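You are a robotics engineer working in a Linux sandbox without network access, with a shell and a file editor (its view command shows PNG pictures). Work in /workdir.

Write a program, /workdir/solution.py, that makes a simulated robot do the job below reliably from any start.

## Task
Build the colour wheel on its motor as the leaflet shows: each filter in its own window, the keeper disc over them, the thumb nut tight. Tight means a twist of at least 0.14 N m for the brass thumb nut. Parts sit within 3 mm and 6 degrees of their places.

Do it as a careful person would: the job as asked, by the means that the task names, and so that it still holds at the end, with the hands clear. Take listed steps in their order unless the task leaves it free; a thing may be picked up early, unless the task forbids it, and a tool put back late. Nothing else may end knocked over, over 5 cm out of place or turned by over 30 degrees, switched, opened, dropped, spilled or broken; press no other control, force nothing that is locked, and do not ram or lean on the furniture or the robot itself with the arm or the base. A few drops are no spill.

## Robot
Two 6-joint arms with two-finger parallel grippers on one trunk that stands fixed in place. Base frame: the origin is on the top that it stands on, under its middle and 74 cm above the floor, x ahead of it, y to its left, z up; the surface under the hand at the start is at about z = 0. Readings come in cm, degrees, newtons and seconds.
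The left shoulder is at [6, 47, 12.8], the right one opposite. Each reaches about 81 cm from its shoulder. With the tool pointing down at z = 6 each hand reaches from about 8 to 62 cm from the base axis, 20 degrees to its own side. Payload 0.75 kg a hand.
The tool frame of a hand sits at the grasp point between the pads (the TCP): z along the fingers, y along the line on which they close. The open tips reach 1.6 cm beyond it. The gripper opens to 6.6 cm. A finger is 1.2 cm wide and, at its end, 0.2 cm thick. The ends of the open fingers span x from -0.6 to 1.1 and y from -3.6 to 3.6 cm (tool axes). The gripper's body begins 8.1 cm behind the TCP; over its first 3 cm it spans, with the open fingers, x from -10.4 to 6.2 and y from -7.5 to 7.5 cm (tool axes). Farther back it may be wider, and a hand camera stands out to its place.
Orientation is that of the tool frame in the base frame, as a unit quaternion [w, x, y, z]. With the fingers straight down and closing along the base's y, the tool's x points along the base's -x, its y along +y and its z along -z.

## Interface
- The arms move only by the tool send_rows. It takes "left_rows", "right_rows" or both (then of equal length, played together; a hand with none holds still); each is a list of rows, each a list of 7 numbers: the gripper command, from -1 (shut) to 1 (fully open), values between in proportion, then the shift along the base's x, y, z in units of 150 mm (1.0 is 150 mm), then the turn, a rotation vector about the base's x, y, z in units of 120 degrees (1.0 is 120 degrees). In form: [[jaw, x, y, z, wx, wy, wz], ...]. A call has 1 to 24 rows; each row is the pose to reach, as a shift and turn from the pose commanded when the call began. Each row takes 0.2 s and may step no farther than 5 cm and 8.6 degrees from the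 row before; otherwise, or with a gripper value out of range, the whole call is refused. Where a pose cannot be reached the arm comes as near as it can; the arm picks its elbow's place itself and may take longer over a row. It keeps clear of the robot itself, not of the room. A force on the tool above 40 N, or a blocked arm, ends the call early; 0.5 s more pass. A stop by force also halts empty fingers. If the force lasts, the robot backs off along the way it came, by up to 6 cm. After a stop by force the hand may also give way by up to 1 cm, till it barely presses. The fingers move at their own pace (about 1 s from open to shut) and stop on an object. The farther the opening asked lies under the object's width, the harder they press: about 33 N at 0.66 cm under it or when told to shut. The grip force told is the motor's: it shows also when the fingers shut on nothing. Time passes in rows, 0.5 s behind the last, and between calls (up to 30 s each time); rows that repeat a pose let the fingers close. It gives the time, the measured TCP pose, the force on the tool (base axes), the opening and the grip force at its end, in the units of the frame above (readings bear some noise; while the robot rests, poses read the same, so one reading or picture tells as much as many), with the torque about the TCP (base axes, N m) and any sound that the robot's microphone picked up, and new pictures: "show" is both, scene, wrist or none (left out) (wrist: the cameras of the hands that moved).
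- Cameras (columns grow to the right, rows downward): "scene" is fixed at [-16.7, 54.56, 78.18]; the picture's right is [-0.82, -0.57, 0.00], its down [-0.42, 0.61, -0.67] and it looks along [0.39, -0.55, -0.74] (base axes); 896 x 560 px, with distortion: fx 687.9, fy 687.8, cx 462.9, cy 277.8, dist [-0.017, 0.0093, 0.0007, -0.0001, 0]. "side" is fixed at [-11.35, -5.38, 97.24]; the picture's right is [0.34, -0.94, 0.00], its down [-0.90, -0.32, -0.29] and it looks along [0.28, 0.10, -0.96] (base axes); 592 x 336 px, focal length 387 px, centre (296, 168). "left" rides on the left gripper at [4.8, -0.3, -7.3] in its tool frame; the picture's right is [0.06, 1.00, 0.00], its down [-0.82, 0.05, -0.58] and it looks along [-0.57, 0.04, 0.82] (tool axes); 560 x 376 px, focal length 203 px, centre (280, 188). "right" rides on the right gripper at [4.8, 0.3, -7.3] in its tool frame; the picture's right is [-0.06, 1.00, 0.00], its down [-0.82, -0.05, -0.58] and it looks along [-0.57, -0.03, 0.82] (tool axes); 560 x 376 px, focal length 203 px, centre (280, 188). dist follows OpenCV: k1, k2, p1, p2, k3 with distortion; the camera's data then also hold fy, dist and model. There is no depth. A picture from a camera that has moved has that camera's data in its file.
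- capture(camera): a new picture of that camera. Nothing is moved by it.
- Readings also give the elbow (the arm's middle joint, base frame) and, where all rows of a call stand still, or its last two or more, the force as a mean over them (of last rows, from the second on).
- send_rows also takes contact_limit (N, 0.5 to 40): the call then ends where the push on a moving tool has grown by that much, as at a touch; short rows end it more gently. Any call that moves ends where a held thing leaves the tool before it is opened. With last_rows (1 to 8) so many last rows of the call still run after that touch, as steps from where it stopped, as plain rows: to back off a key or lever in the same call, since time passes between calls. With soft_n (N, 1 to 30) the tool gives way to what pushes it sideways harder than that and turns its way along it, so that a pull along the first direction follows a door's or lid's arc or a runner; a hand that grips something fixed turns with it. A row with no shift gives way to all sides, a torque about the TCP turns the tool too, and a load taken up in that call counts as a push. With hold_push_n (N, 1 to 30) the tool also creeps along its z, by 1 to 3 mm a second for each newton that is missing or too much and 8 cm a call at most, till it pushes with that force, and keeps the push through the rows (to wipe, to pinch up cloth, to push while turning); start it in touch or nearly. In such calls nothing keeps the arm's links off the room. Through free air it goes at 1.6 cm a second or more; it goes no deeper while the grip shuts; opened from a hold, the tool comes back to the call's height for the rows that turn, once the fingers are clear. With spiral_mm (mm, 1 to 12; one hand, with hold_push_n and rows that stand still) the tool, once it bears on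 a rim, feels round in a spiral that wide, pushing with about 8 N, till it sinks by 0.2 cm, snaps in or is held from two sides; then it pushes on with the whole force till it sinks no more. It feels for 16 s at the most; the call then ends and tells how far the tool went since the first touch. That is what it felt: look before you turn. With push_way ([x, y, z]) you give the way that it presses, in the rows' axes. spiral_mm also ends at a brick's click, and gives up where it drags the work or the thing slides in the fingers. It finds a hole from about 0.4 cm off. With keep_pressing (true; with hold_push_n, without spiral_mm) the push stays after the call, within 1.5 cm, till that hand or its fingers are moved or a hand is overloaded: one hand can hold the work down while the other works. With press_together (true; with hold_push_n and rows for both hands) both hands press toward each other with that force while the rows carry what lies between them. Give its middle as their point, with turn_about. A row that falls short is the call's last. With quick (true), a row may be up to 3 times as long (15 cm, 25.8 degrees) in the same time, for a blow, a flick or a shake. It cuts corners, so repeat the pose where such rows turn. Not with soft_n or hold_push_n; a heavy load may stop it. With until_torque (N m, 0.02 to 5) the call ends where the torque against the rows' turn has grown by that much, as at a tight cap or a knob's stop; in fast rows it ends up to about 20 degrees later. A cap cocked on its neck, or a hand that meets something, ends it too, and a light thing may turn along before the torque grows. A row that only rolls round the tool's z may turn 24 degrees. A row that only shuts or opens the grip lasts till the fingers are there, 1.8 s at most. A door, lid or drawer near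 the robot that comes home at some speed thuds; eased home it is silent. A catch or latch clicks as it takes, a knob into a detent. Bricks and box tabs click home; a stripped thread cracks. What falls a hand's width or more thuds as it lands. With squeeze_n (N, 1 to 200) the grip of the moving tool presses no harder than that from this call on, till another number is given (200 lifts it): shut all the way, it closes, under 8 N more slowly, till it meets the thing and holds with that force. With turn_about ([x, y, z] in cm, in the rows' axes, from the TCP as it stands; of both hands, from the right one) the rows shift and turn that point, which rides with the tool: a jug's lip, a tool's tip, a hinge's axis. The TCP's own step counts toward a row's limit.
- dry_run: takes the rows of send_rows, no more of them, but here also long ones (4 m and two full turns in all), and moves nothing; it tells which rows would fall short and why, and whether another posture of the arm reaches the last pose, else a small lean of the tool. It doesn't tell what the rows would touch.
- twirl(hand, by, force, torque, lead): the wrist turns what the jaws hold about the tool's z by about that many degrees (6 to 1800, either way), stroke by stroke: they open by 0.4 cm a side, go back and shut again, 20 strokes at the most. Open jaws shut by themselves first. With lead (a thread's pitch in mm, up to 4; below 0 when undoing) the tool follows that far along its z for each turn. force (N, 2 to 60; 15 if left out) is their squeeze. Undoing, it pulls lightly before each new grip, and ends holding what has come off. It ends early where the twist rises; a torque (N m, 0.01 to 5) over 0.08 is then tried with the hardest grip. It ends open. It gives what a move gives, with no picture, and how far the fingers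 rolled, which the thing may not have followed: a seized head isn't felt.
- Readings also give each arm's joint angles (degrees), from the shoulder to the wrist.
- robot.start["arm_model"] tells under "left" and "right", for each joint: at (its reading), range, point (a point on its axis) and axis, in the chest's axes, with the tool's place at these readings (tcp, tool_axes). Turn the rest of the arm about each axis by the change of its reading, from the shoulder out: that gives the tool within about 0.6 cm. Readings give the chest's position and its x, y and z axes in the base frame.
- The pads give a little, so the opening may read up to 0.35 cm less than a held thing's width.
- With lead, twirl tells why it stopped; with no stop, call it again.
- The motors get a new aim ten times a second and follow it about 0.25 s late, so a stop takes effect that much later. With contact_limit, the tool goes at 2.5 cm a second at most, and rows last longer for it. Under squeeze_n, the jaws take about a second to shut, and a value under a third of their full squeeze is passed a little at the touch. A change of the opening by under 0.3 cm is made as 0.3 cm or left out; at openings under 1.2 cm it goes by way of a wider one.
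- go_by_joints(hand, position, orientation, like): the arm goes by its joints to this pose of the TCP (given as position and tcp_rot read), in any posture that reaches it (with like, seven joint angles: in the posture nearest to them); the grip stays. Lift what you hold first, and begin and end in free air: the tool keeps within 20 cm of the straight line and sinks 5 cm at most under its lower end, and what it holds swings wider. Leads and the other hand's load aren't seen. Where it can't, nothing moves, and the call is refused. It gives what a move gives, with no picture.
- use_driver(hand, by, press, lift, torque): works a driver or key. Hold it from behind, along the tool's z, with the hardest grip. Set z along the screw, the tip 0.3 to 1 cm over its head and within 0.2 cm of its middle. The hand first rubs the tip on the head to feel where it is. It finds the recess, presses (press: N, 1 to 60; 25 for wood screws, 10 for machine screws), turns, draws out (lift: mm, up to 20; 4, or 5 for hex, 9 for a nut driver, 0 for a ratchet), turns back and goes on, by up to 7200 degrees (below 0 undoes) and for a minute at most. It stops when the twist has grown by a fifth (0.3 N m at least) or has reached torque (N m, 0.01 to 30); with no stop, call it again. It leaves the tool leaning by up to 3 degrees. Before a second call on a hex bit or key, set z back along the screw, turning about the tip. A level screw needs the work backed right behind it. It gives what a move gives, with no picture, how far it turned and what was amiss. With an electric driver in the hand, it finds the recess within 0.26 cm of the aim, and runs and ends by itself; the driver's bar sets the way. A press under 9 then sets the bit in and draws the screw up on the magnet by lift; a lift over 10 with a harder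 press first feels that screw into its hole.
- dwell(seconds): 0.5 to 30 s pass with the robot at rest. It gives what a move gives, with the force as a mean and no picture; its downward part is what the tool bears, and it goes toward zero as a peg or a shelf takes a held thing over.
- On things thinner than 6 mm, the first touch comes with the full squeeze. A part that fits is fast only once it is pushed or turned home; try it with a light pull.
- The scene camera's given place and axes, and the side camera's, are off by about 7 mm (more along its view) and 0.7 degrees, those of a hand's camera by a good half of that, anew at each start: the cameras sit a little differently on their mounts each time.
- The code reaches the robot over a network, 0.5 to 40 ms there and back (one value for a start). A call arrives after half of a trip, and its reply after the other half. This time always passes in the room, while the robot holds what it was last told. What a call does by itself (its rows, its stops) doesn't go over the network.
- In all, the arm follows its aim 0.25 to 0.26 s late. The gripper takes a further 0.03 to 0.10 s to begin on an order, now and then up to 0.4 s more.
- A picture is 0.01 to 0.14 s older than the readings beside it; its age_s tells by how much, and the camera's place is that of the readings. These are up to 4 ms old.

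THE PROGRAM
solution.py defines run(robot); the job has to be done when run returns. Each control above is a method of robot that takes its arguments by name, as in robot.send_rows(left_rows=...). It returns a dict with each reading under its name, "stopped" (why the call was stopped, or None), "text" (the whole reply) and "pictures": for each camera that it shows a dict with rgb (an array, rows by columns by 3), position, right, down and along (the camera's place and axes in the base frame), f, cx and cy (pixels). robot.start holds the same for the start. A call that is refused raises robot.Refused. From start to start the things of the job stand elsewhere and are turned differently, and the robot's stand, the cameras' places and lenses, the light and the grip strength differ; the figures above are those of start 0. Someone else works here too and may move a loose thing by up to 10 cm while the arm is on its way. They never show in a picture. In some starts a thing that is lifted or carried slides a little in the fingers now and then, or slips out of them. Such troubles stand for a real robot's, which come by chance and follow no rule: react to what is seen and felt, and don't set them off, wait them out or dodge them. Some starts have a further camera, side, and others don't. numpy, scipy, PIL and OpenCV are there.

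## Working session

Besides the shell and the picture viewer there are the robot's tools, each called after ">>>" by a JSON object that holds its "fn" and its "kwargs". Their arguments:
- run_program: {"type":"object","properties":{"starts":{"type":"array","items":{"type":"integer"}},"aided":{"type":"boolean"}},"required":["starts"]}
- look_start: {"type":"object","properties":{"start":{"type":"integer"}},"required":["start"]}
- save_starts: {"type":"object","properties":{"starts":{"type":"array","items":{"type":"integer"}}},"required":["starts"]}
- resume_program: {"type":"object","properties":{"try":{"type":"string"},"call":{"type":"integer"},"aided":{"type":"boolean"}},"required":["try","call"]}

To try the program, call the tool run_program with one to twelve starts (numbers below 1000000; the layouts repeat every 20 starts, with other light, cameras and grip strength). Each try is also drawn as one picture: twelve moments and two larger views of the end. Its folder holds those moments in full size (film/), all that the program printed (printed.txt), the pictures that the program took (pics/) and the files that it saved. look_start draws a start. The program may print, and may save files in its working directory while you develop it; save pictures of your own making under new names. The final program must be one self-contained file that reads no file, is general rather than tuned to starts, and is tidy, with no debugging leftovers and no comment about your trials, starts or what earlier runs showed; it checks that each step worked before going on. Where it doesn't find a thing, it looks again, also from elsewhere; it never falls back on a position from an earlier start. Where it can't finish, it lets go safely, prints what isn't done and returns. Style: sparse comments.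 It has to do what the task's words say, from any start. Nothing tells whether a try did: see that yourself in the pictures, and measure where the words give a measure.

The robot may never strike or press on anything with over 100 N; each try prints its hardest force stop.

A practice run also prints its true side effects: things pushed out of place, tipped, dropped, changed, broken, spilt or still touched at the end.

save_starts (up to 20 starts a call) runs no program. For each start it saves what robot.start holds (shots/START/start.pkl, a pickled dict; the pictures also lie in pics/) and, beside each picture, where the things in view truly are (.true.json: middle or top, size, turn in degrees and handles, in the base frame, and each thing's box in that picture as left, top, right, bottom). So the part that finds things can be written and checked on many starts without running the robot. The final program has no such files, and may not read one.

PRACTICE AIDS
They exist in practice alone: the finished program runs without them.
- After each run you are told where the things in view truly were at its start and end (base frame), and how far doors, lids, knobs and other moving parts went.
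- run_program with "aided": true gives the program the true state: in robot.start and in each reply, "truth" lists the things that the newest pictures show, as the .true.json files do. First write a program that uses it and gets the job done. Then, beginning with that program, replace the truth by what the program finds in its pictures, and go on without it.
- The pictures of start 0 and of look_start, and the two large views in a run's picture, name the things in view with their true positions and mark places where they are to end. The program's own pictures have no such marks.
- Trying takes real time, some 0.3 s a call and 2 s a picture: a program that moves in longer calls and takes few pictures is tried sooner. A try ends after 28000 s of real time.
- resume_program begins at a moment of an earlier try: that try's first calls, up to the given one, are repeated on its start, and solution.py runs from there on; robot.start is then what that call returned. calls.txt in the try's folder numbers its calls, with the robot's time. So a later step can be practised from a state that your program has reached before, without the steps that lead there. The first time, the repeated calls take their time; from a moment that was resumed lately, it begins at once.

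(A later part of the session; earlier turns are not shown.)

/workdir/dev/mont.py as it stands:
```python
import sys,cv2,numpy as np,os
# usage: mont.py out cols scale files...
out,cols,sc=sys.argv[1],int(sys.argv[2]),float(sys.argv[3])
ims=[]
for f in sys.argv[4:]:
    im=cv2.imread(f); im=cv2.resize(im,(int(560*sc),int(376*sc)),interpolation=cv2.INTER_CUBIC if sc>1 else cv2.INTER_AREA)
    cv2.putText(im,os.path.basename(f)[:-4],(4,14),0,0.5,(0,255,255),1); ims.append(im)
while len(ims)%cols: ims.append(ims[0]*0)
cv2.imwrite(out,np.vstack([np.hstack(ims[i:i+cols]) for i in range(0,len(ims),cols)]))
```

View /workdir/dev/a.png

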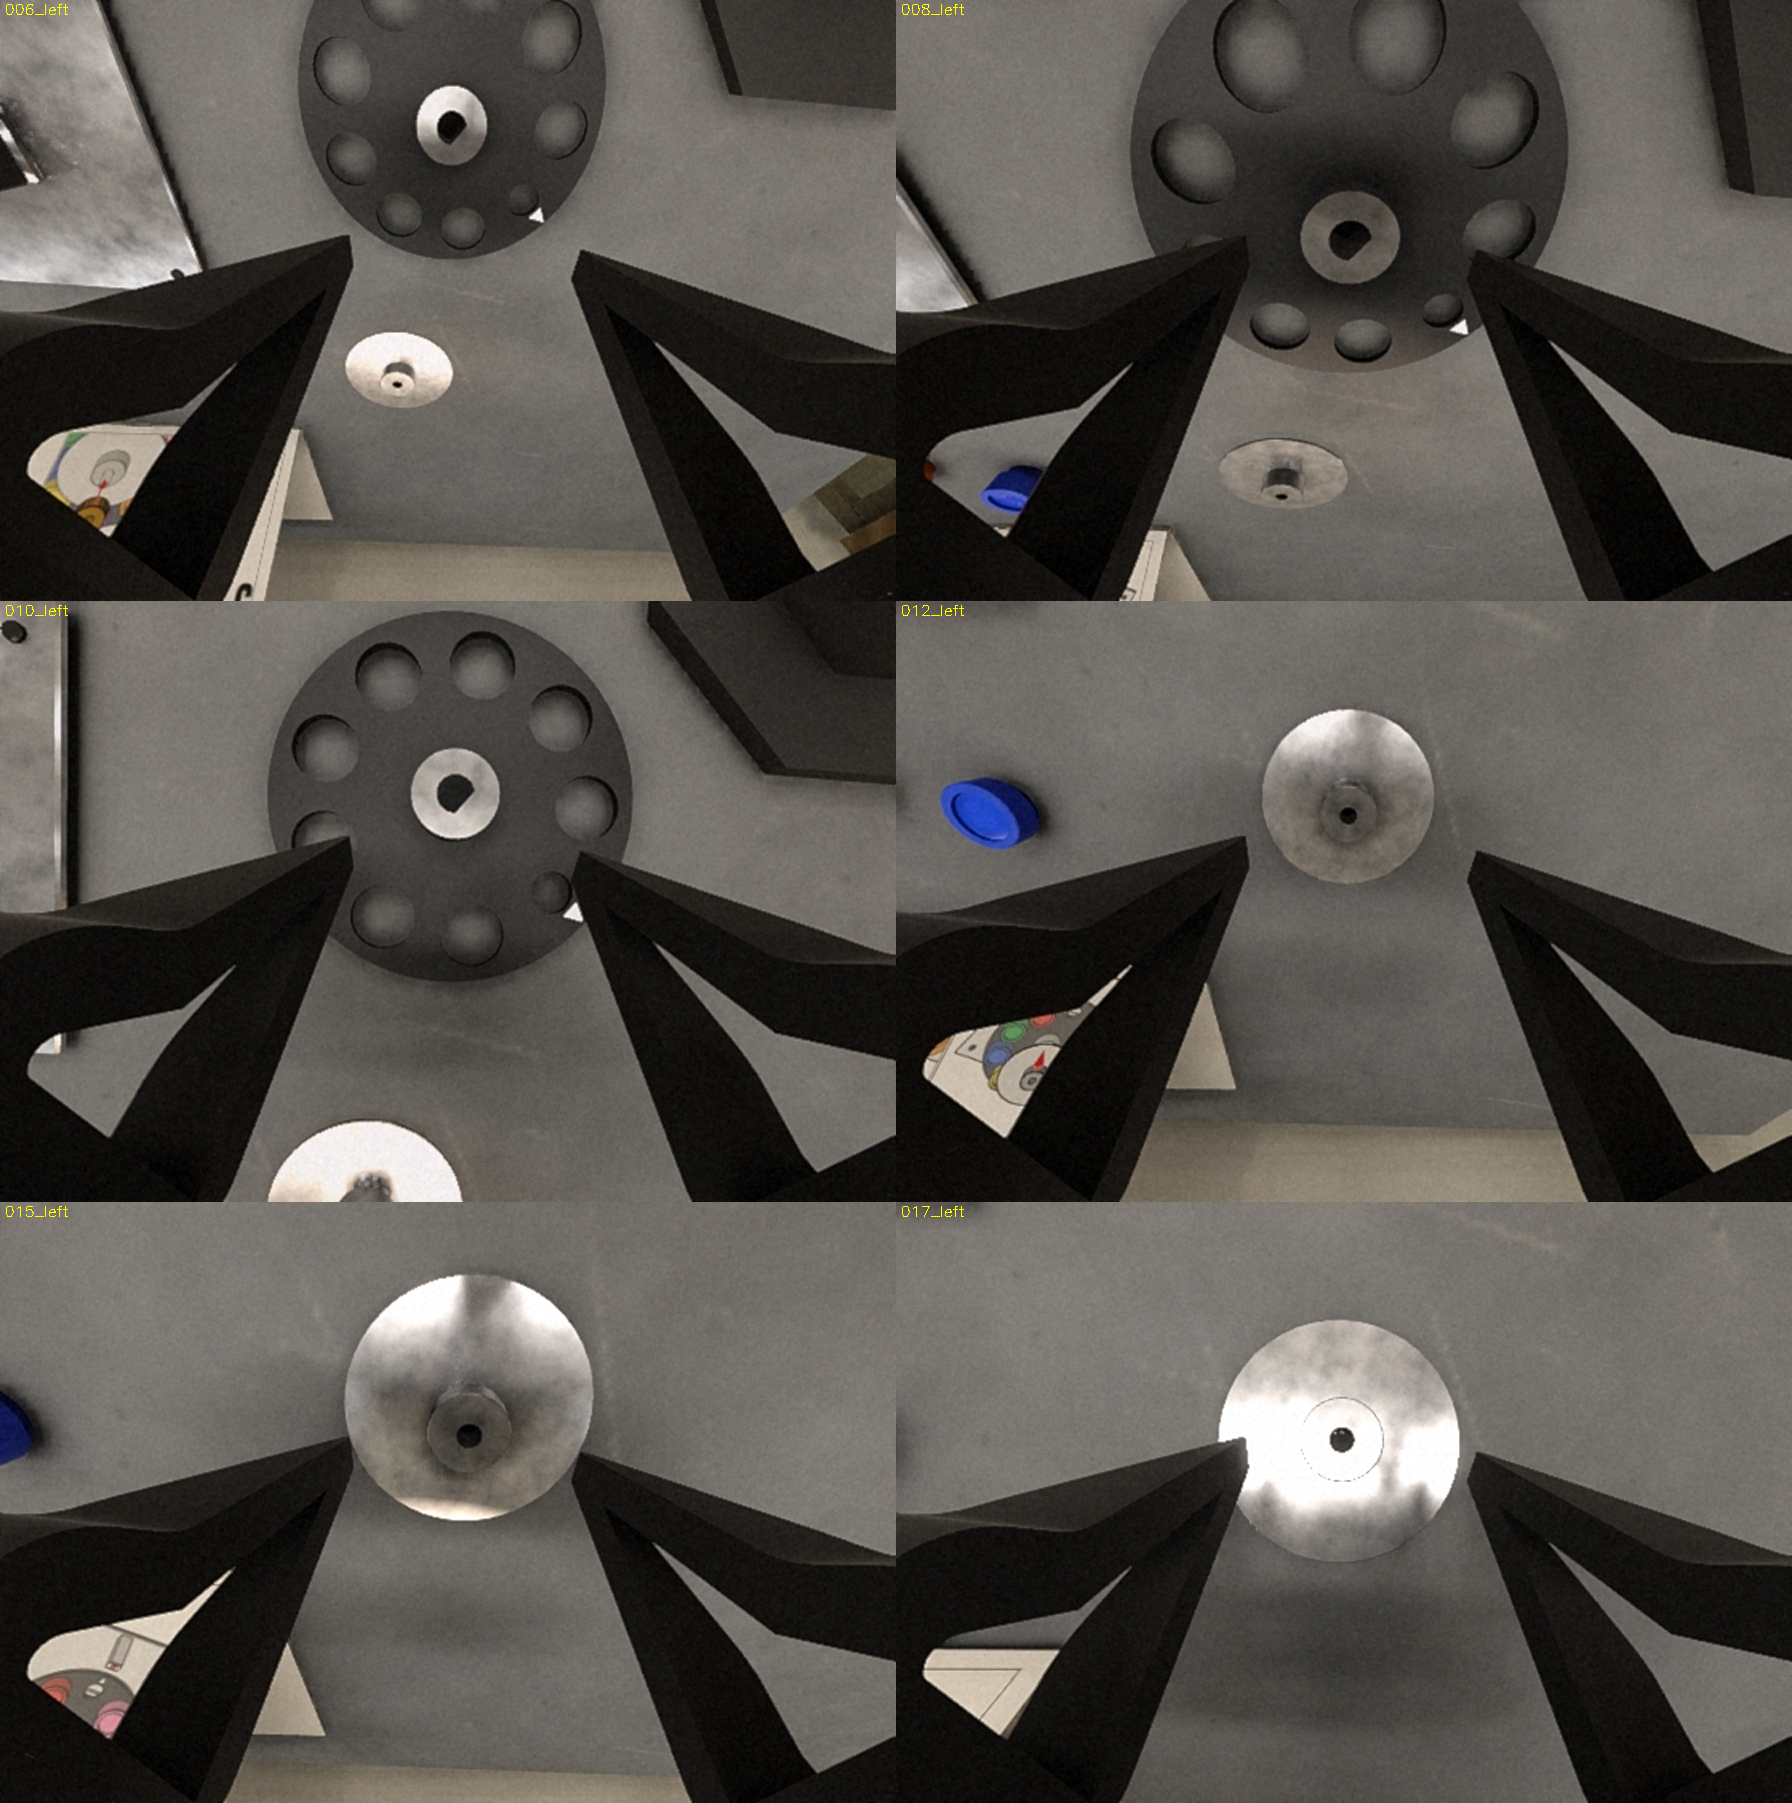

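View /workdir/dev/b.png

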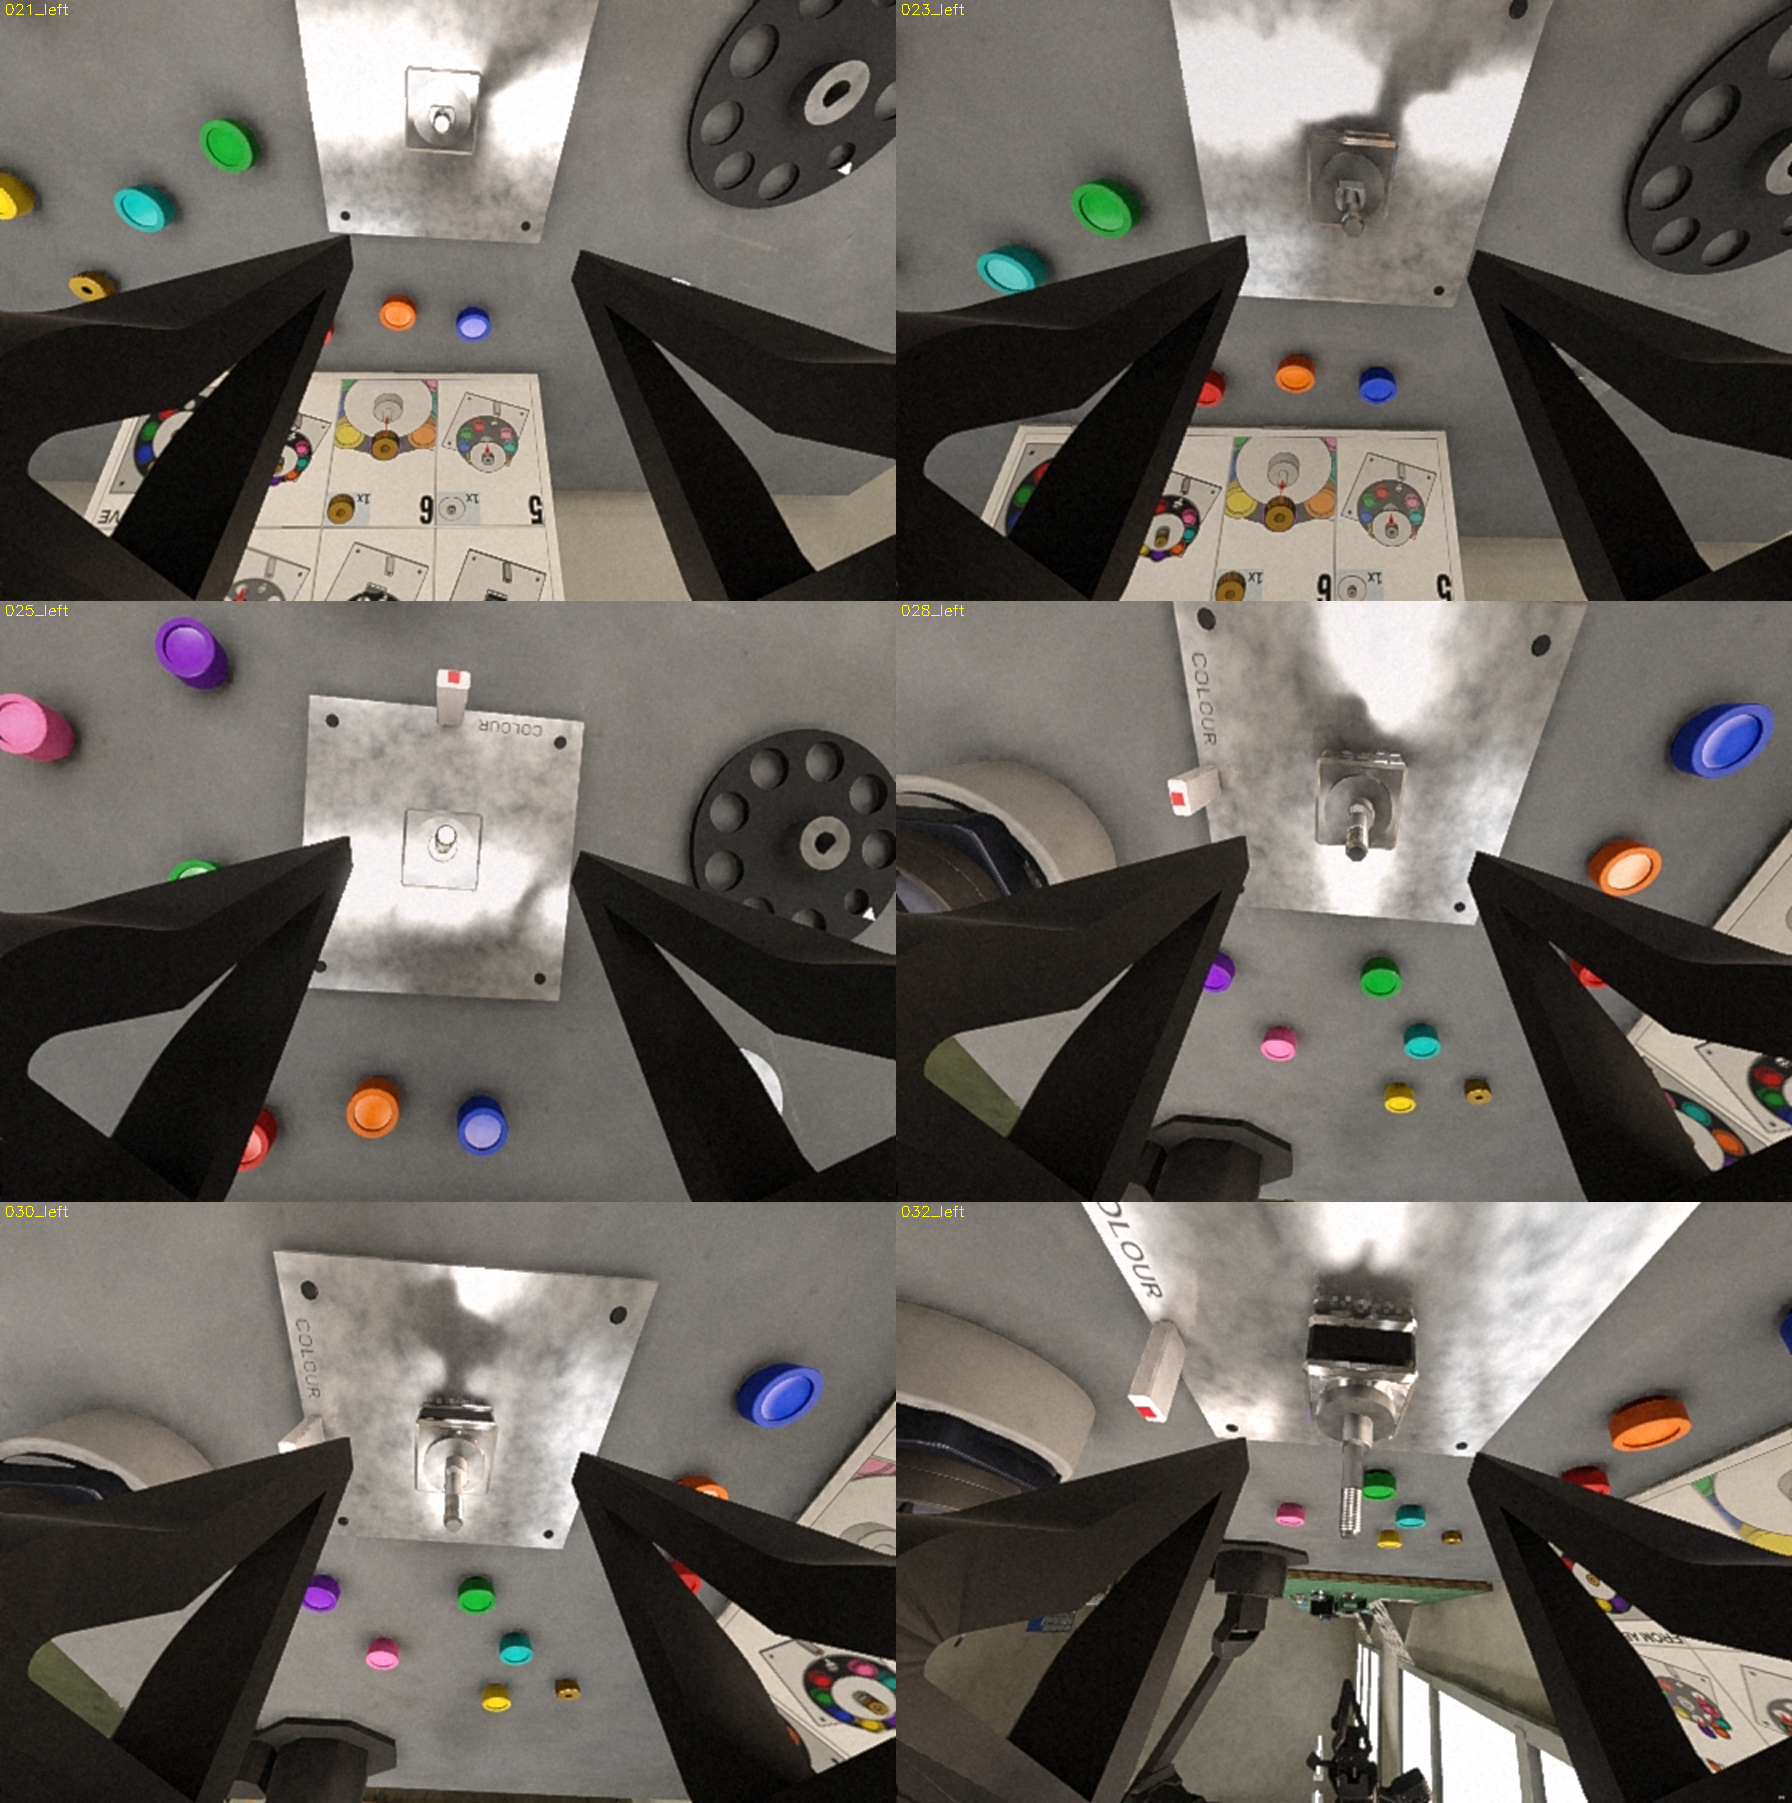

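View /workdir/dev/c.png

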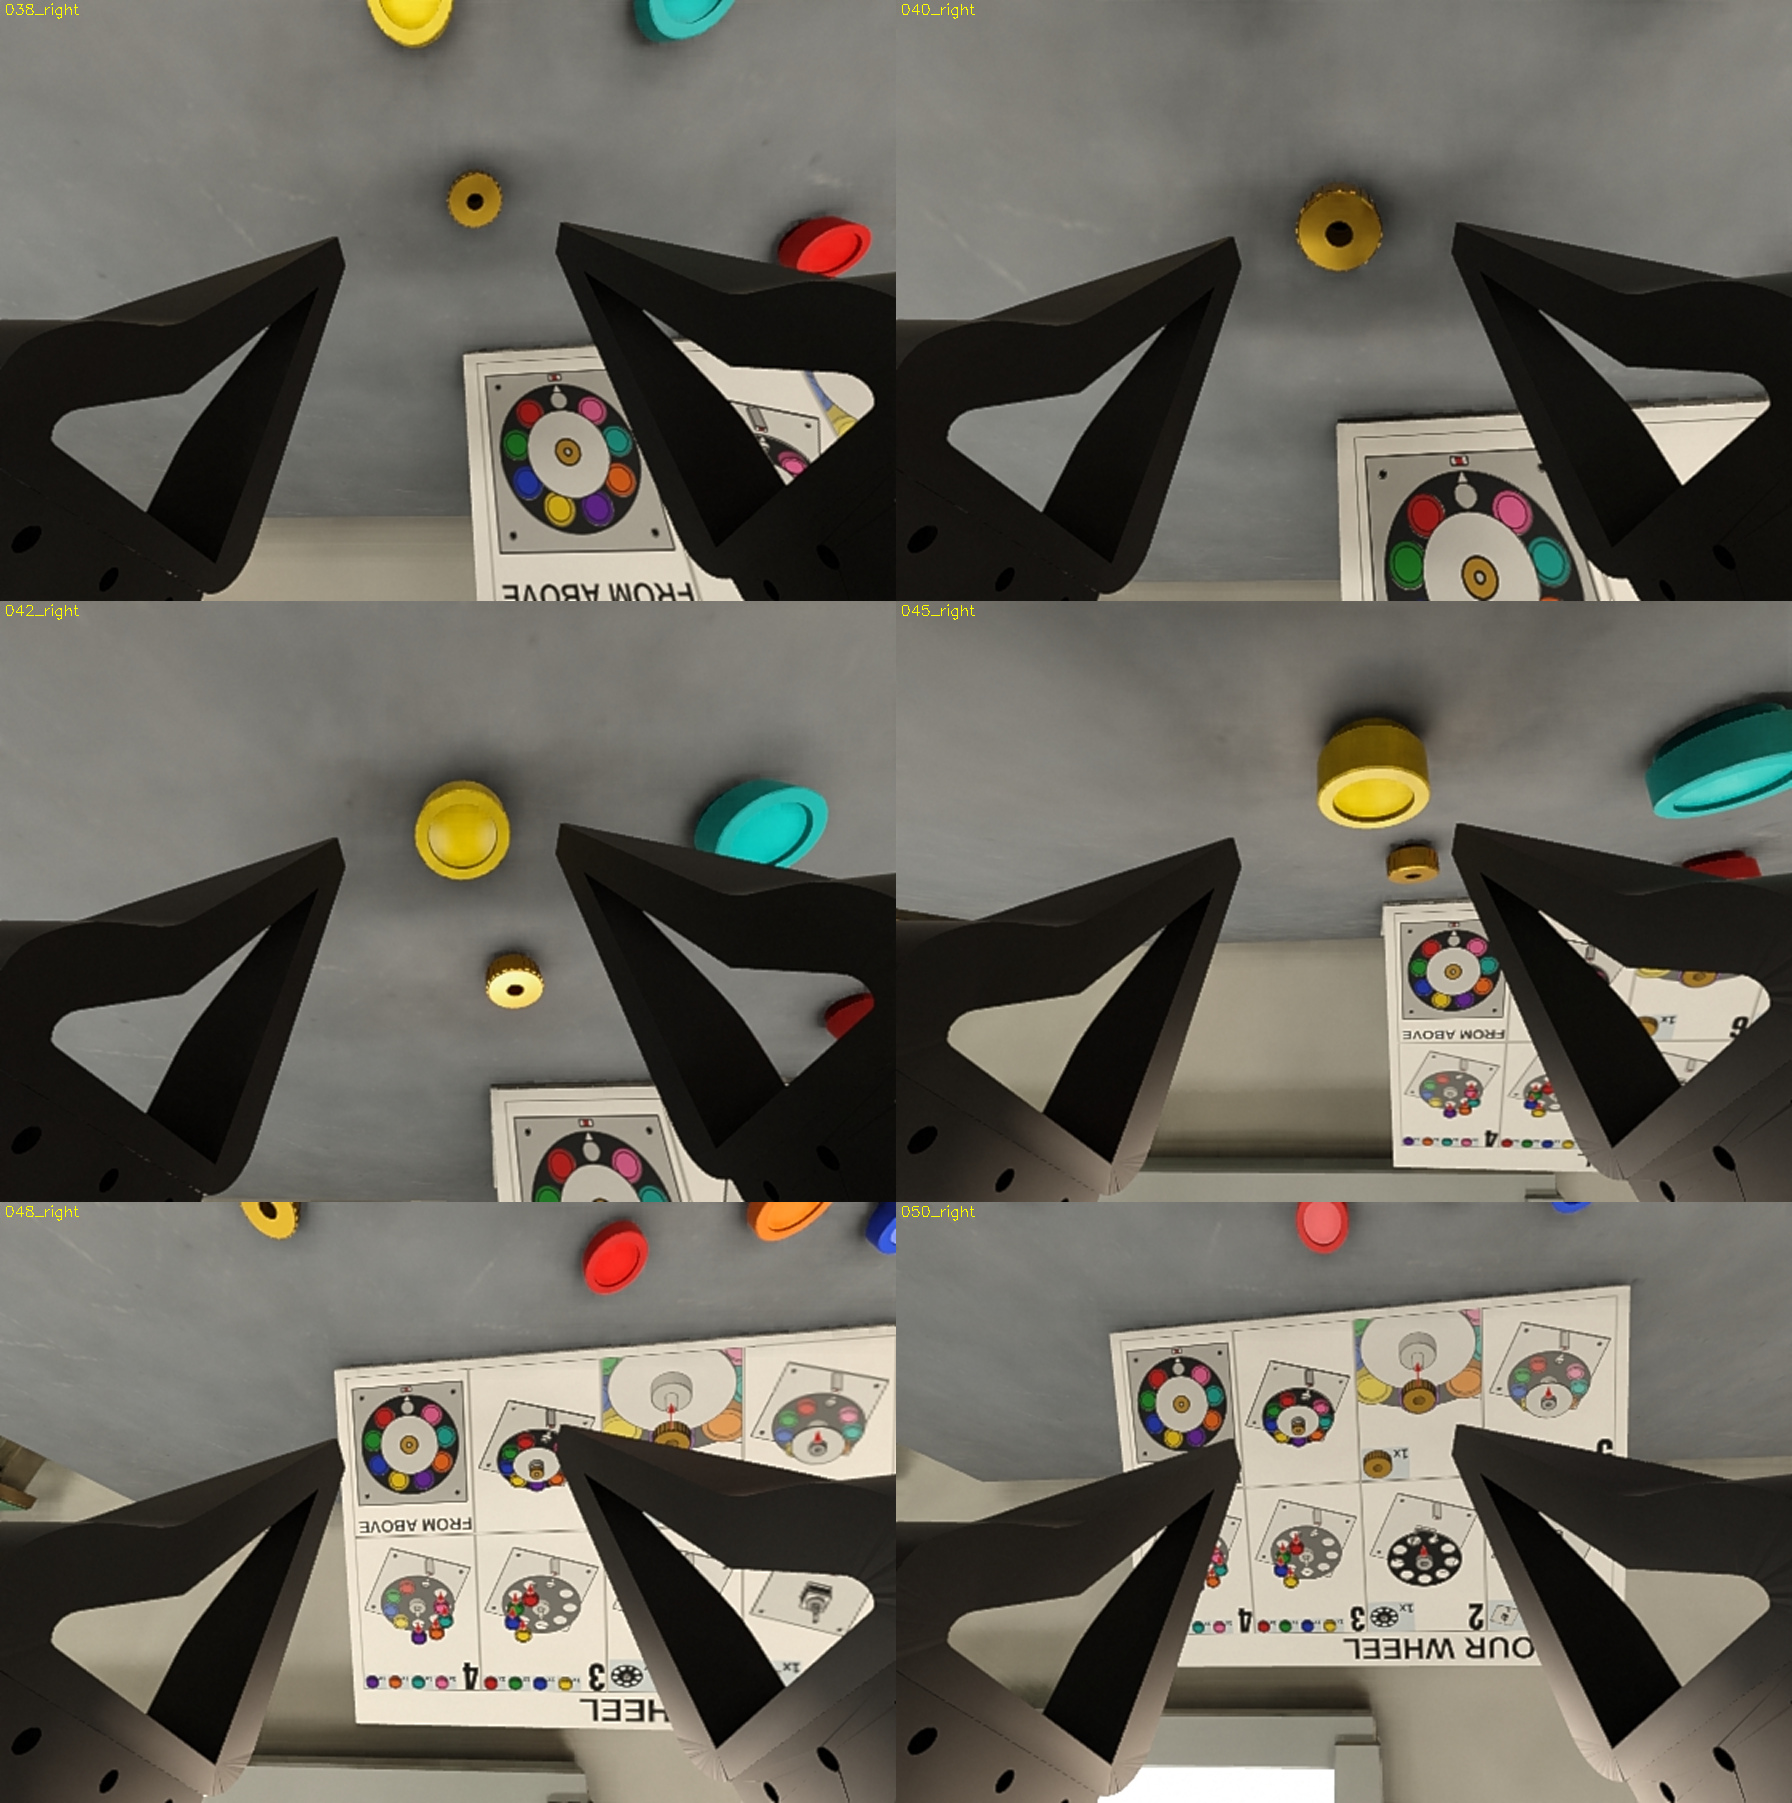

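```bash
cd /workdir
cat > dev/zoom.py <<'E'
import sys,cv2,numpy as np
# zoom.py out scale file:x0,y0,x1,y1[:gamma] ...
out,sc=sys.argv[1],int(sys.argv[2]); ims=[]
for a in sys.argv[3:]:
    p=a.split(':'); x0,y0,x1,y1=map(int,p[1].split(','))
    im=cv2.imread(p[0])[y0:y1,x0:x1]
    if len(p)>2: im=(255*(im/255.)**float(p[2])).astype(np.uint8)
    im=cv2.resize(im,None,fx=sc,fy=sc,interpolation=cv2.INTER_CUBIC)
    for x in range((x0//10+1)*10,x1,10):
        cv2.line(im,(int((x-x0+.5)*sc),0),(int((x-x0+.5)*sc),6),(0,255,255),1)
        if x%20==0: cv2.putText(im,str(x),(int((x-x0)*sc)-10,18),0,0.4,(0,255,255),1)
    for y in range((y0//10+1)*10,y1,10):
        cv2.line(im,(0,int((y-y0+.5)*sc)),(6,int((y-y0+.5)*sc)),(0,255,255),1)
        if y%20==0: cv2.putText(im,str(y),(8,int((y-y0)*sc)+6),0,0.4,(0,255,255),1)
    ims.append(im)
H=max(i.shape[0] for i in ims)
cv2.imwrite(out,np.hstack([np.pad(i,((0,H-i.shape[0]),(0,4),(0,0))) for i in ims]))
E
P=runs/003_start0/pics; python3 dev/zoom.py dev/a.png 5 $P/032_left.png:245,40,335,220 $P/030_left.png:245,110,320,215 $P/023_left.png:250,70,320,160 $P/028_left.png:255,85,330,170
```

```text
(no output)
```

View /workdir/dev/a.png

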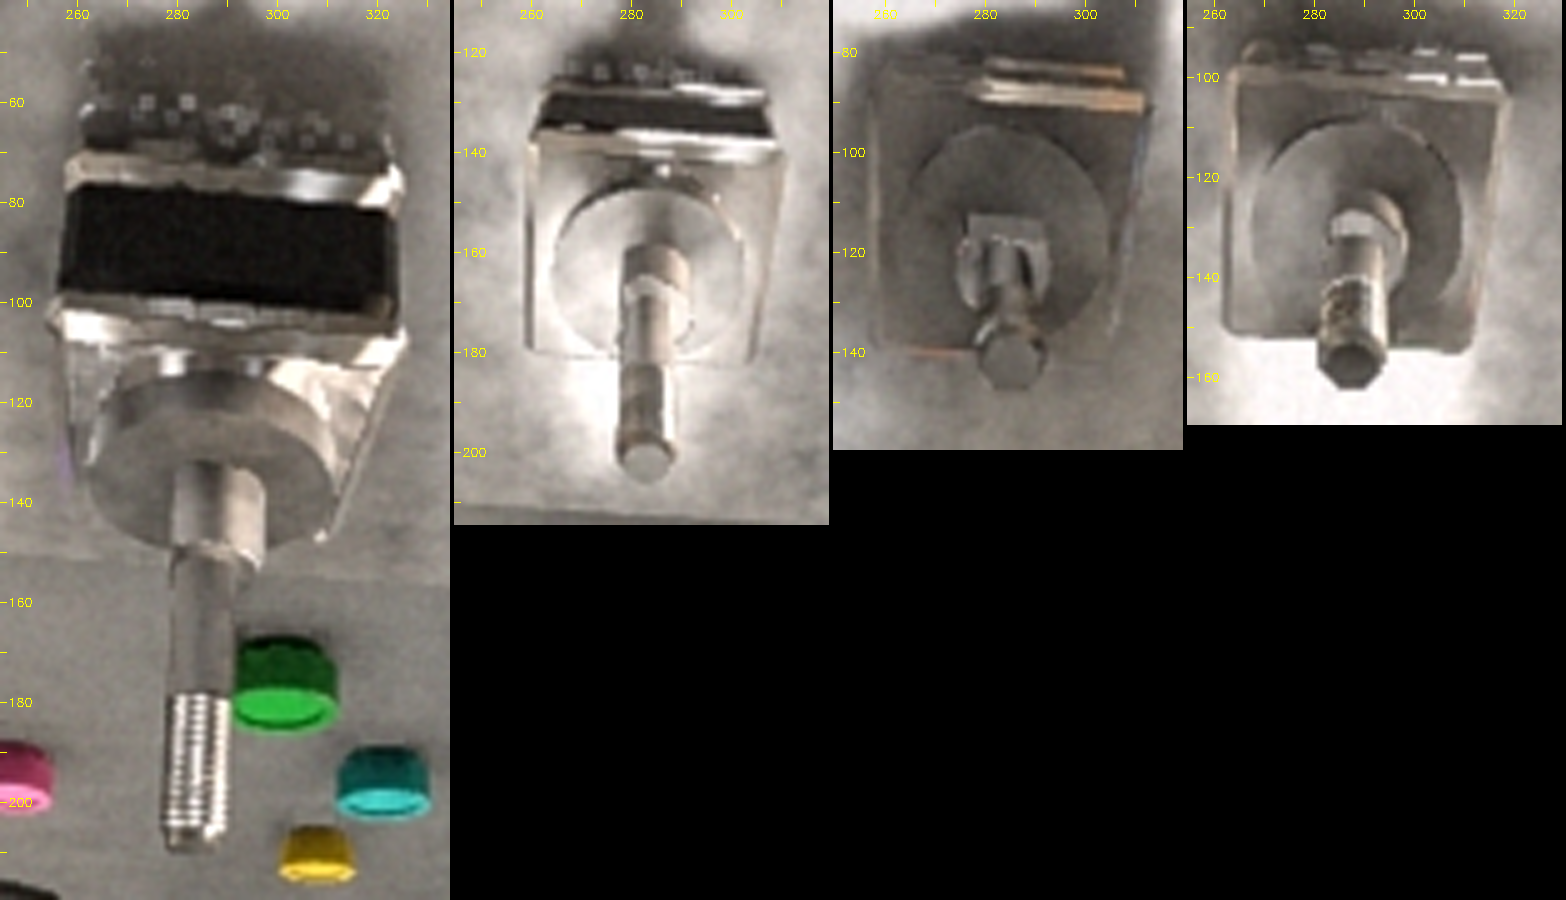

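```bash
cd /workdir; cat > dev/geo.py <<'E'
import numpy as np, cv2, pickle, json
from scipy.spatial.transform import Rotation as Rot
from scipy.optimize import least_squares
def T_(R=np.eye(3),p=(0,0,0)):
    T=np.eye(4);T[:3,:3]=R;T[:3,3]=p;return T
def rv(v): return Rot.from_rotvec(v).as_matrix()
def Rz(d): return rv([0,0,np.radians(d)])
inv=np.linalg.inv
def app(T,P): return np.asarray(P)@T[:3,:3].T+T[:3,3]
def camT(p):
    R=np.array([p['right'],p['down'],p['along']]).T
    u,_,vt=np.linalg.svd(R); return T_(u@vt,p['position'])
def proj(p,Pc): return Pc[...,:2]/Pc[...,2:]*p['f']+[p['cx']-OFF,p['cy']-OFF]
OFF=0.5
def exp(x): return T_(rv(x[3:6]),x[:3])
def ring(r,z,n,c=(0,0),a0=0,a1=360):
    a=np.radians(a0+(a1-a0)*(np.arange(n)+.5)/n); o=np.c_[np.cos(a),np.sin(a),0*a]
    return np.c_[o*r+[c[0],c[1],z],-o[:,1],o[:,0],0*a]
def line(a,b,n):
    a=np.array(a,float);b=np.array(b,float);t=(np.arange(n)+.5)[:,None]/n
    return np.c_[a+(b-a)*t,np.tile((b-a)/np.linalg.norm(b-a),(n,1))]
def find(p,uv,nr,reach,ch=None):
    im=p.get('_f')
    if im is None: im=p['_f']=cv2.GaussianBlur(np.sqrt(p['rgb'].astype(np.float32)+4)*16,(0,0),0.7)
    s=np.arange(-reach-1,reach+1.01,.5); tg=nr[:,::-1]*[1,-1]
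    pr=0
    for k in (-1,0,1):
        q=(uv[:,None]+nr[:,None]*s[None,:,None]+tg[:,None]*k).astype(np.float32)
        pr=pr+cv2.remap(im,q[...,0],q[...,1],cv2.INTER_LINEAR,borderMode=cv2.BORDER_REPLICATE)/3
    g=np.sqrt(((pr[:,2:]-pr[:,:-2])**2).mean(2)); s=s[1:-1]
    pk=(g[:,1:-1]>=g[:,:-2])&(g[:,1:-1]>=g[:,2:])
    i=np.argmax(g[:,1:-1]*pk*np.exp(-.5*(s[1:-1]/reach)**2),1)+1; j=np.arange(len(i))
    a,b,c=g[j,i-1],g[j,i],g[j,i+1]
    return s[i]+.25*np.clip((a-c)/np.minimum(a-2*b+c,-1e-6),-2,2), b*pk[j,i-1]
def normals(p,T,E):
    uv=proj(p,app(T,E[:,:3])); t=proj(p,app(T,E[:,:3]+.01*E[:,3:6]))-uv
    t/=np.linalg.norm(t,axis=1)[:,None]+1e-12
    return uv,t[:,::-1]*[1,-1]
def inside(p,uv,mask=None):
    h,w=p['rgb'].shape[:2]; ok=(uv[:,0]>3)&(uv[:,0]<w-4)&(uv[:,1]>3)&(uv[:,1]<h-4)
    if mask is not None:
        q=np.clip(np.round(uv).astype(int),0,[w-1,h-1]); ok&=~mask[q[:,1],q[:,0]]
    return ok
def draw(p,uvs,sc=2,cols=((0,255,255),(0,0,255),(255,0,0),(0,255,0))):
    im=cv2.resize(np.ascontiguousarray(p['rgb'][:,:,::-1]),None,fx=sc,fy=sc,interpolation=cv2.INTER_CUBIC)
    for uv,c in zip(uvs,cols):
        for u in uv:
            if np.all(np.abs(u)<5000): cv2.circle(im,(int(round((u[0]+.5)*sc*16-8)),int(round((u[1]+.5)*sc*16-8))),12,c,-1,cv2.LINE_AA,4)
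    return im
def load(run):
    log=pickle.load(open(run+'/log.pkl','rb')); out=[]; last={}
    for n,k,o in log:
        last.update(o)
        if n.startswith('capture'):
            c=k['camera']; p=dict(o['pictures'][c]); p['cam']=c; p['tag']=n.split(':')[1]; p['rd']={a:b for a,b in last.items() if a!='pictures'}; out.append(p)
    return log,out
def toolT(rd,h):
    q=rd[h+'_tcp_rot']; return T_(Rot.from_quat([q[1],q[2],q[3],q[0]]).as_matrix(),rd[h+'_position'])
E
cat > dev/t1.py <<'E'
import sys; sys.path.insert(0,'dev')
from geo import *
np.set_printoptions(precision=2,suppress=True,linewidth=150)
log,P=load('runs/003_start0')
L=[p for p in P if p['cam']=='left']
g=np.max([cv2.GaussianBlur(p['rgb'].mean(2),(0,0),1) for p in L[:12]],0)
mask=cv2.dilate((g<80).astype(np.uint8),np.ones((7,7)))>0
W=T_(Rz(142),[18.6,29,0])
for p in L: print(inv(toolT(p['rd'],'left'))@camT(p)@[0,0,0,1], end=' ')
print()
names=['R','zt','rp','rw','rs','rh','zh','rps']
g0=np.array([7.55,.5,5.6,1.25,.85,1.6,2.0,5.6])
def model(g):
    R,zt,rp,rw,rs,rh,zh,rps=g
    E=[ring(R,zt,72),ring(rh,zh,30),ring(rs,zt,12,(0,-rps))]
    for k in range(1,9):
        a=np.radians(-90+40*k);E.append(ring(rw,zt,18,(rp*np.cos(a),rp*np.sin(a))))
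    return np.vstack(E)
V=L[:4]
Ts=[inv(camT(p))@W for p in V]
ims=[draw(p,[proj(p,app(T,model(g0)[:,:3]))],1) for p,T in zip(V,Ts)]
g=g0.copy()
for it,reach in enumerate([14,10,8,6,4,3,3,2,2]):
    obs=[]
    for p,T in zip(V,Ts):
        uv,nr=normals(p,T,model(g)); d,s=find(p,uv,nr,reach); ok=inside(p,uv,mask)&(s>3)
        obs.append((uv+nr*d[:,None],nr,ok))
    def res(x):
        gg=g+x[:8]; E=model(gg); r=[(gg-g0)*np.array([1000,1,1,1,1,1,1000,1])*(100 if it<3 else 1)]
        for i,(p,T,(q,nr,ok)) in enumerate(zip(V,Ts,obs)):
            r.append((((proj(p,app(T@exp(x[8+6*i:14+6*i]),E[:,:3]))-q)*nr).sum(1))[ok])
        return np.concatenate(r)
    x=least_squares(res,np.zeros(8+6*len(V)),loss='cauchy',f_scale=max(.4,reach/5)).x
    g=g+x[:8]; Ts=[T@exp(x[8+6*i:14+6*i]) for i,T in enumerate(Ts)]
print(dict(zip(names,g.round(3))), np.median(np.abs(res(x*0))))
for p,T in zip(V,Ts):
    C=W@inv(T); C0=camT(p); tool=toolT(p['rd'],'left'); tt=C@inv(C0)@tool
    print('tool',tool[:3,3],'dcam',C[:3,3]-C0[:3,3],'dtcp',tt[:3,3]-tool[:3,3],'drot',Rot.from_matrix(C[:3,:3]@C0[:3,:3].T).as_rotvec(degrees=True),p['rd']['left_joint angles'])
ims=[draw(p,[proj(p,app(T,model(g)[:,:3]))],3)[:750,400:1300] for p,T in zip(V,Ts)]
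cv2.imwrite('dev/a.png',np.hstack(ims[2:]))
E
python3 dev/t1.py
```

```text
[ 4.75 -0.35 -7.3   1.  ] [ 4.78 -0.3  -7.29  1.  ] [ 4.77 -0.31 -7.31  1.  ] [ 4.76 -0.32 -7.32  1.  ] [ 4.76 -0.31 -7.28  1.  ] [ 4.78 -0.33 -7.28  1.  ] [ 4.76 -0.33 -7.3   1.  ] [ 4.8  -0.35 -7.28  1.  ] [ 4.77 -0.35 -7.3   1.  ] [ 4.76 -0.33 -7.29  1.  ] [ 4.76 -0.25 -7.3   1.  ] [ 4.7  -0.27 -7.28  1.  ] [ 4.76 -0.28 -7.25  1.  ] 
{'R': np.float64(7.55), 'zt': np.float64(0.754), 'rp': np.float64(5.6), 'rw': np.float64(1.335), 'rs': np.float64(0.913), 'rh': np.float64(1.672), 'zh': np.float64(2.0), 'rps': np.float64(5.625)} 0.12756008431926602
tool [18.56 28.78 22.76] dcam [ 0.28 -0.4  -0.11] dtcp [ 0.06 -0.26 -0.24] drot [0.35 1.63 1.11] [55.4, -26.4, 0.0, 115.6, 0.0, 90.3, 55.2]
tool [21.41 29.35 12.25] dcam [ 0.29 -0.34 -0.15] dtcp [ 0.07 -0.21 -0.29] drot [0.12 1.68 1.37] [48.8, -20.1, 0.0, 131.2, 0.0, 68.4, 48.9]
tool [18.77 29.04  5.04] dcam [ 0.26 -0.39 -0.16] dtcp [ 0.06 -0.22 -0.28] drot [0.32 1.44 1.57] [54.6, -14.5, 0.0, 142.1, 0.0, 52.4, 54.9]
tool [22.3  29.28  5.66] dcam [ 0.15 -0.43 -0.04] dtcp [-0.12 -0.42 -0.05] drot [0.03 1.7  1.28] [34.0, 5.5, 0.0, 124.4, 16.7, 76.8, 26.3]
```

View /workdir/dev/a.png

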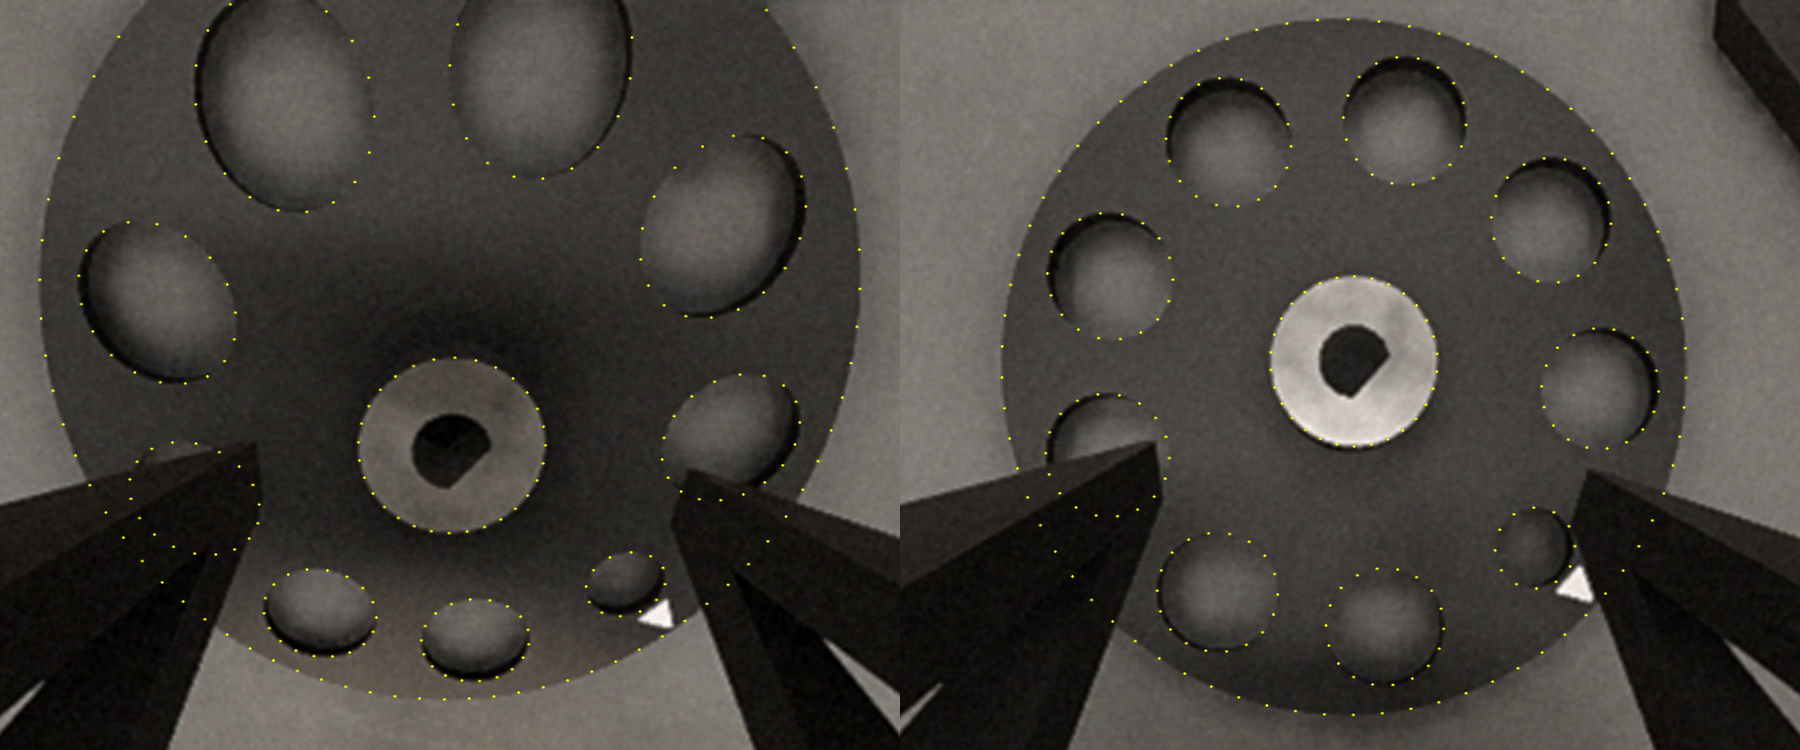

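```bash
cd /workdir; cat > dev/ba.py <<'E'
from geo import *
np.set_printoptions(precision=2,suppress=True,linewidth=150)
def ba(V,Ts,model,g0,fixed,mask,reaches=(10,8,6,4,3,3,2,2),prior=None):
    names=list(g0); g=np.array([g0[n] for n in names],float); gi=g.copy(); w=np.array([1000 if n in fixed else 1 for n in names]); m=len(g); T0=list(Ts)
    M=lambda g:model(**dict(zip(names,g)))
    for it,reach in enumerate(reaches):
        obs=[]
        for p,T in zip(V,Ts):
            uv,nr=normals(p,T,M(g)); d,s=find(p,uv,nr,reach); ok=inside(p,uv,mask)&(s>3)
            obs.append((uv+nr*d[:,None],nr,ok))
        def res(x):
            gg=g+x[:m]; E=M(gg); r=[(gg-gi)*w*(10 if it<2 else 1)]
            for i,(p,T,(q,nr,ok)) in enumerate(zip(V,Ts,obs)):
                Tn=T@exp(x[m+6*i:m+6+6*i])
                r.append((((proj(p,app(Tn,E[:,:3]))-q)*nr).sum(1))[ok])
                if prior: r.append(prior*Rot.from_matrix(T0[i][:3,:3].T@Tn[:3,:3]).as_rotvec(degrees=True))
            return np.concatenate(r)
        x=least_squares(res,np.zeros(m+6*len(V)),loss='cauchy',f_scale=max(.4,reach/5),max_nfev=15).x
        g=g+x[:m]; Ts=[T@exp(x[m+6*i:m+6+6*i]) for i,T in enumerate(Ts)]
    print({n:round(float(v),3) for n,v in zip(names,g)}, np.median(np.abs(res(x*0))))
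    return M(g),Ts
def report(V,Ts,W):
    for p,T in zip(V,Ts):
        h=p['cam'];C=W@inv(T); C0=camT(p); tool=toolT(p['rd'],h); tt=C@inv(C0)@tool
        print('tool',tool[:3,3],'dtcp',tt[:3,3]-tool[:3,3],'drot',Rot.from_matrix(C[:3,:3]@C0[:3,:3].T).as_rotvec(degrees=True),p['rd'][h+'_joint angles'])
def fmask(L):
    g=np.max([cv2.GaussianBlur(p['rgb'].mean(2),(0,0),1) for p in L],0)
    return cv2.dilate((g<80).astype(np.uint8),np.ones((7,7)))>0
E
cat > dev/t2.py <<'E'
import sys; sys.path.insert(0,'dev')
from ba import *
log,P=load('runs/003_start0')
L=[p for p in P if p['cam']=='left']; mask=fmask(L[:12])
W=T_(Rz(0),[21,5,0])
F=np.array([[39.6,-5.9],[24,-9],[38.3,8.9],[28.3,-26.6],[10.7,-9.9],[37.3,1.9],[28.7,-16.5],[15.7,-18.7]])-[21,5]
def model(x0,x1,y,zp,sx0,sx1,sy,sr,zs,rf,zf):
    E=[line([x0,-y,zp],[x1,-y,zp],30),line([x1,-y,zp],[x1,y,zp],30),line([x1,y,zp],[x0,y,zp],30),line([x0,y,zp],[x0,-y,zp],30)]
    E+=[ring(sr,zs,12,(a,b)) for a in (sx0,sx1) for b in (-sy,sy)]
    E+=[ring(rf,zf,10,c) for c in F]
    return np.vstack(E)
V=L[7:]
def guess(p):
    C=camT(p).copy(); C[:3,:3]=rv(np.radians([.3,1.5,1.2]))@C[:3,:3]; C[:3,3]+=[.25,-.35,-.1]; return C
Ts=[inv(guess(p))@W for p in V]
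g0=dict(x0=-9,x1=9,y=8.5,zp=.5,sx0=-7.7,sx1=7.7,sy=7.2,sr=.4,zs=.55,rf=1.6,zf=1.8)
E,Ts=ba(V,Ts,model,g0,['zf'],mask,(10,8,6,6,4,4,3,3,2,2))
report(V,Ts,W)
pickle.dump(Ts,open('dev/Ts.pkl','wb'))
ims=[draw(p,[proj(p,app(T,E[:,:3]))],2)[:600,250:870] for p,T in zip(V,Ts)]
cv2.imwrite('dev/a.png',np.vstack([np.hstack(ims[:3]),np.hstack(ims[3:])]))
E
python3 dev/t2.py
```

```text
{'x0': -9.036, 'x1': 9.006, 'y': 8.51, 'zp': 0.871, 'sx0': -7.571, 'sx1': 7.539, 'sy': 7.049, 'sr': 0.37, 'zs': 0.989, 'rf': 1.457, 'zf': 1.8} 0.1465335406550767
tool [23.9   5.43 18.06] dtcp [-0.01 -0.16  0.05] drot [0.89 1.09 0.79] [67.1, 18.7, 0.0, 73.7, -0.8, 87.5, 66.7]
tool [21.17  4.79 12.99] dtcp [0.17 0.04 0.02] drot [0.22 1.53 0.84] [70.5, 19.0, 0.0, 83.0, -0.5, 77.6, 70.5]
tool [22.91  5.21 12.57] dtcp [ 0.   -0.13  0.27] drot [0.38 1.49 0.44] [57.2, 30.5, 0.0, 70.6, 25.1, 95.9, 57.0]
tool [21.    4.68 12.28] dtcp [-0.38  0.41  0.04] drot [1.15 1.07 0.95] [70.0, 21.2, 0.0, 81.2, 1.0, 80.0, -20.6]
tool [20.91  7.86 12.19] dtcp [-0.31  0.42  0.02] drot [1.04 1.28 0.93] [69.2, 13.9, 0.0, 92.3, 0.0, 73.5, -21.3]
tool [20.93  8.2   9.24] dtcp [-0.31  0.03 -0.04] drot [0.67 1.57 0.46] [61.5, 1.1, 0.0, 123.6, 34.4, 28.3, -55.4]
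```

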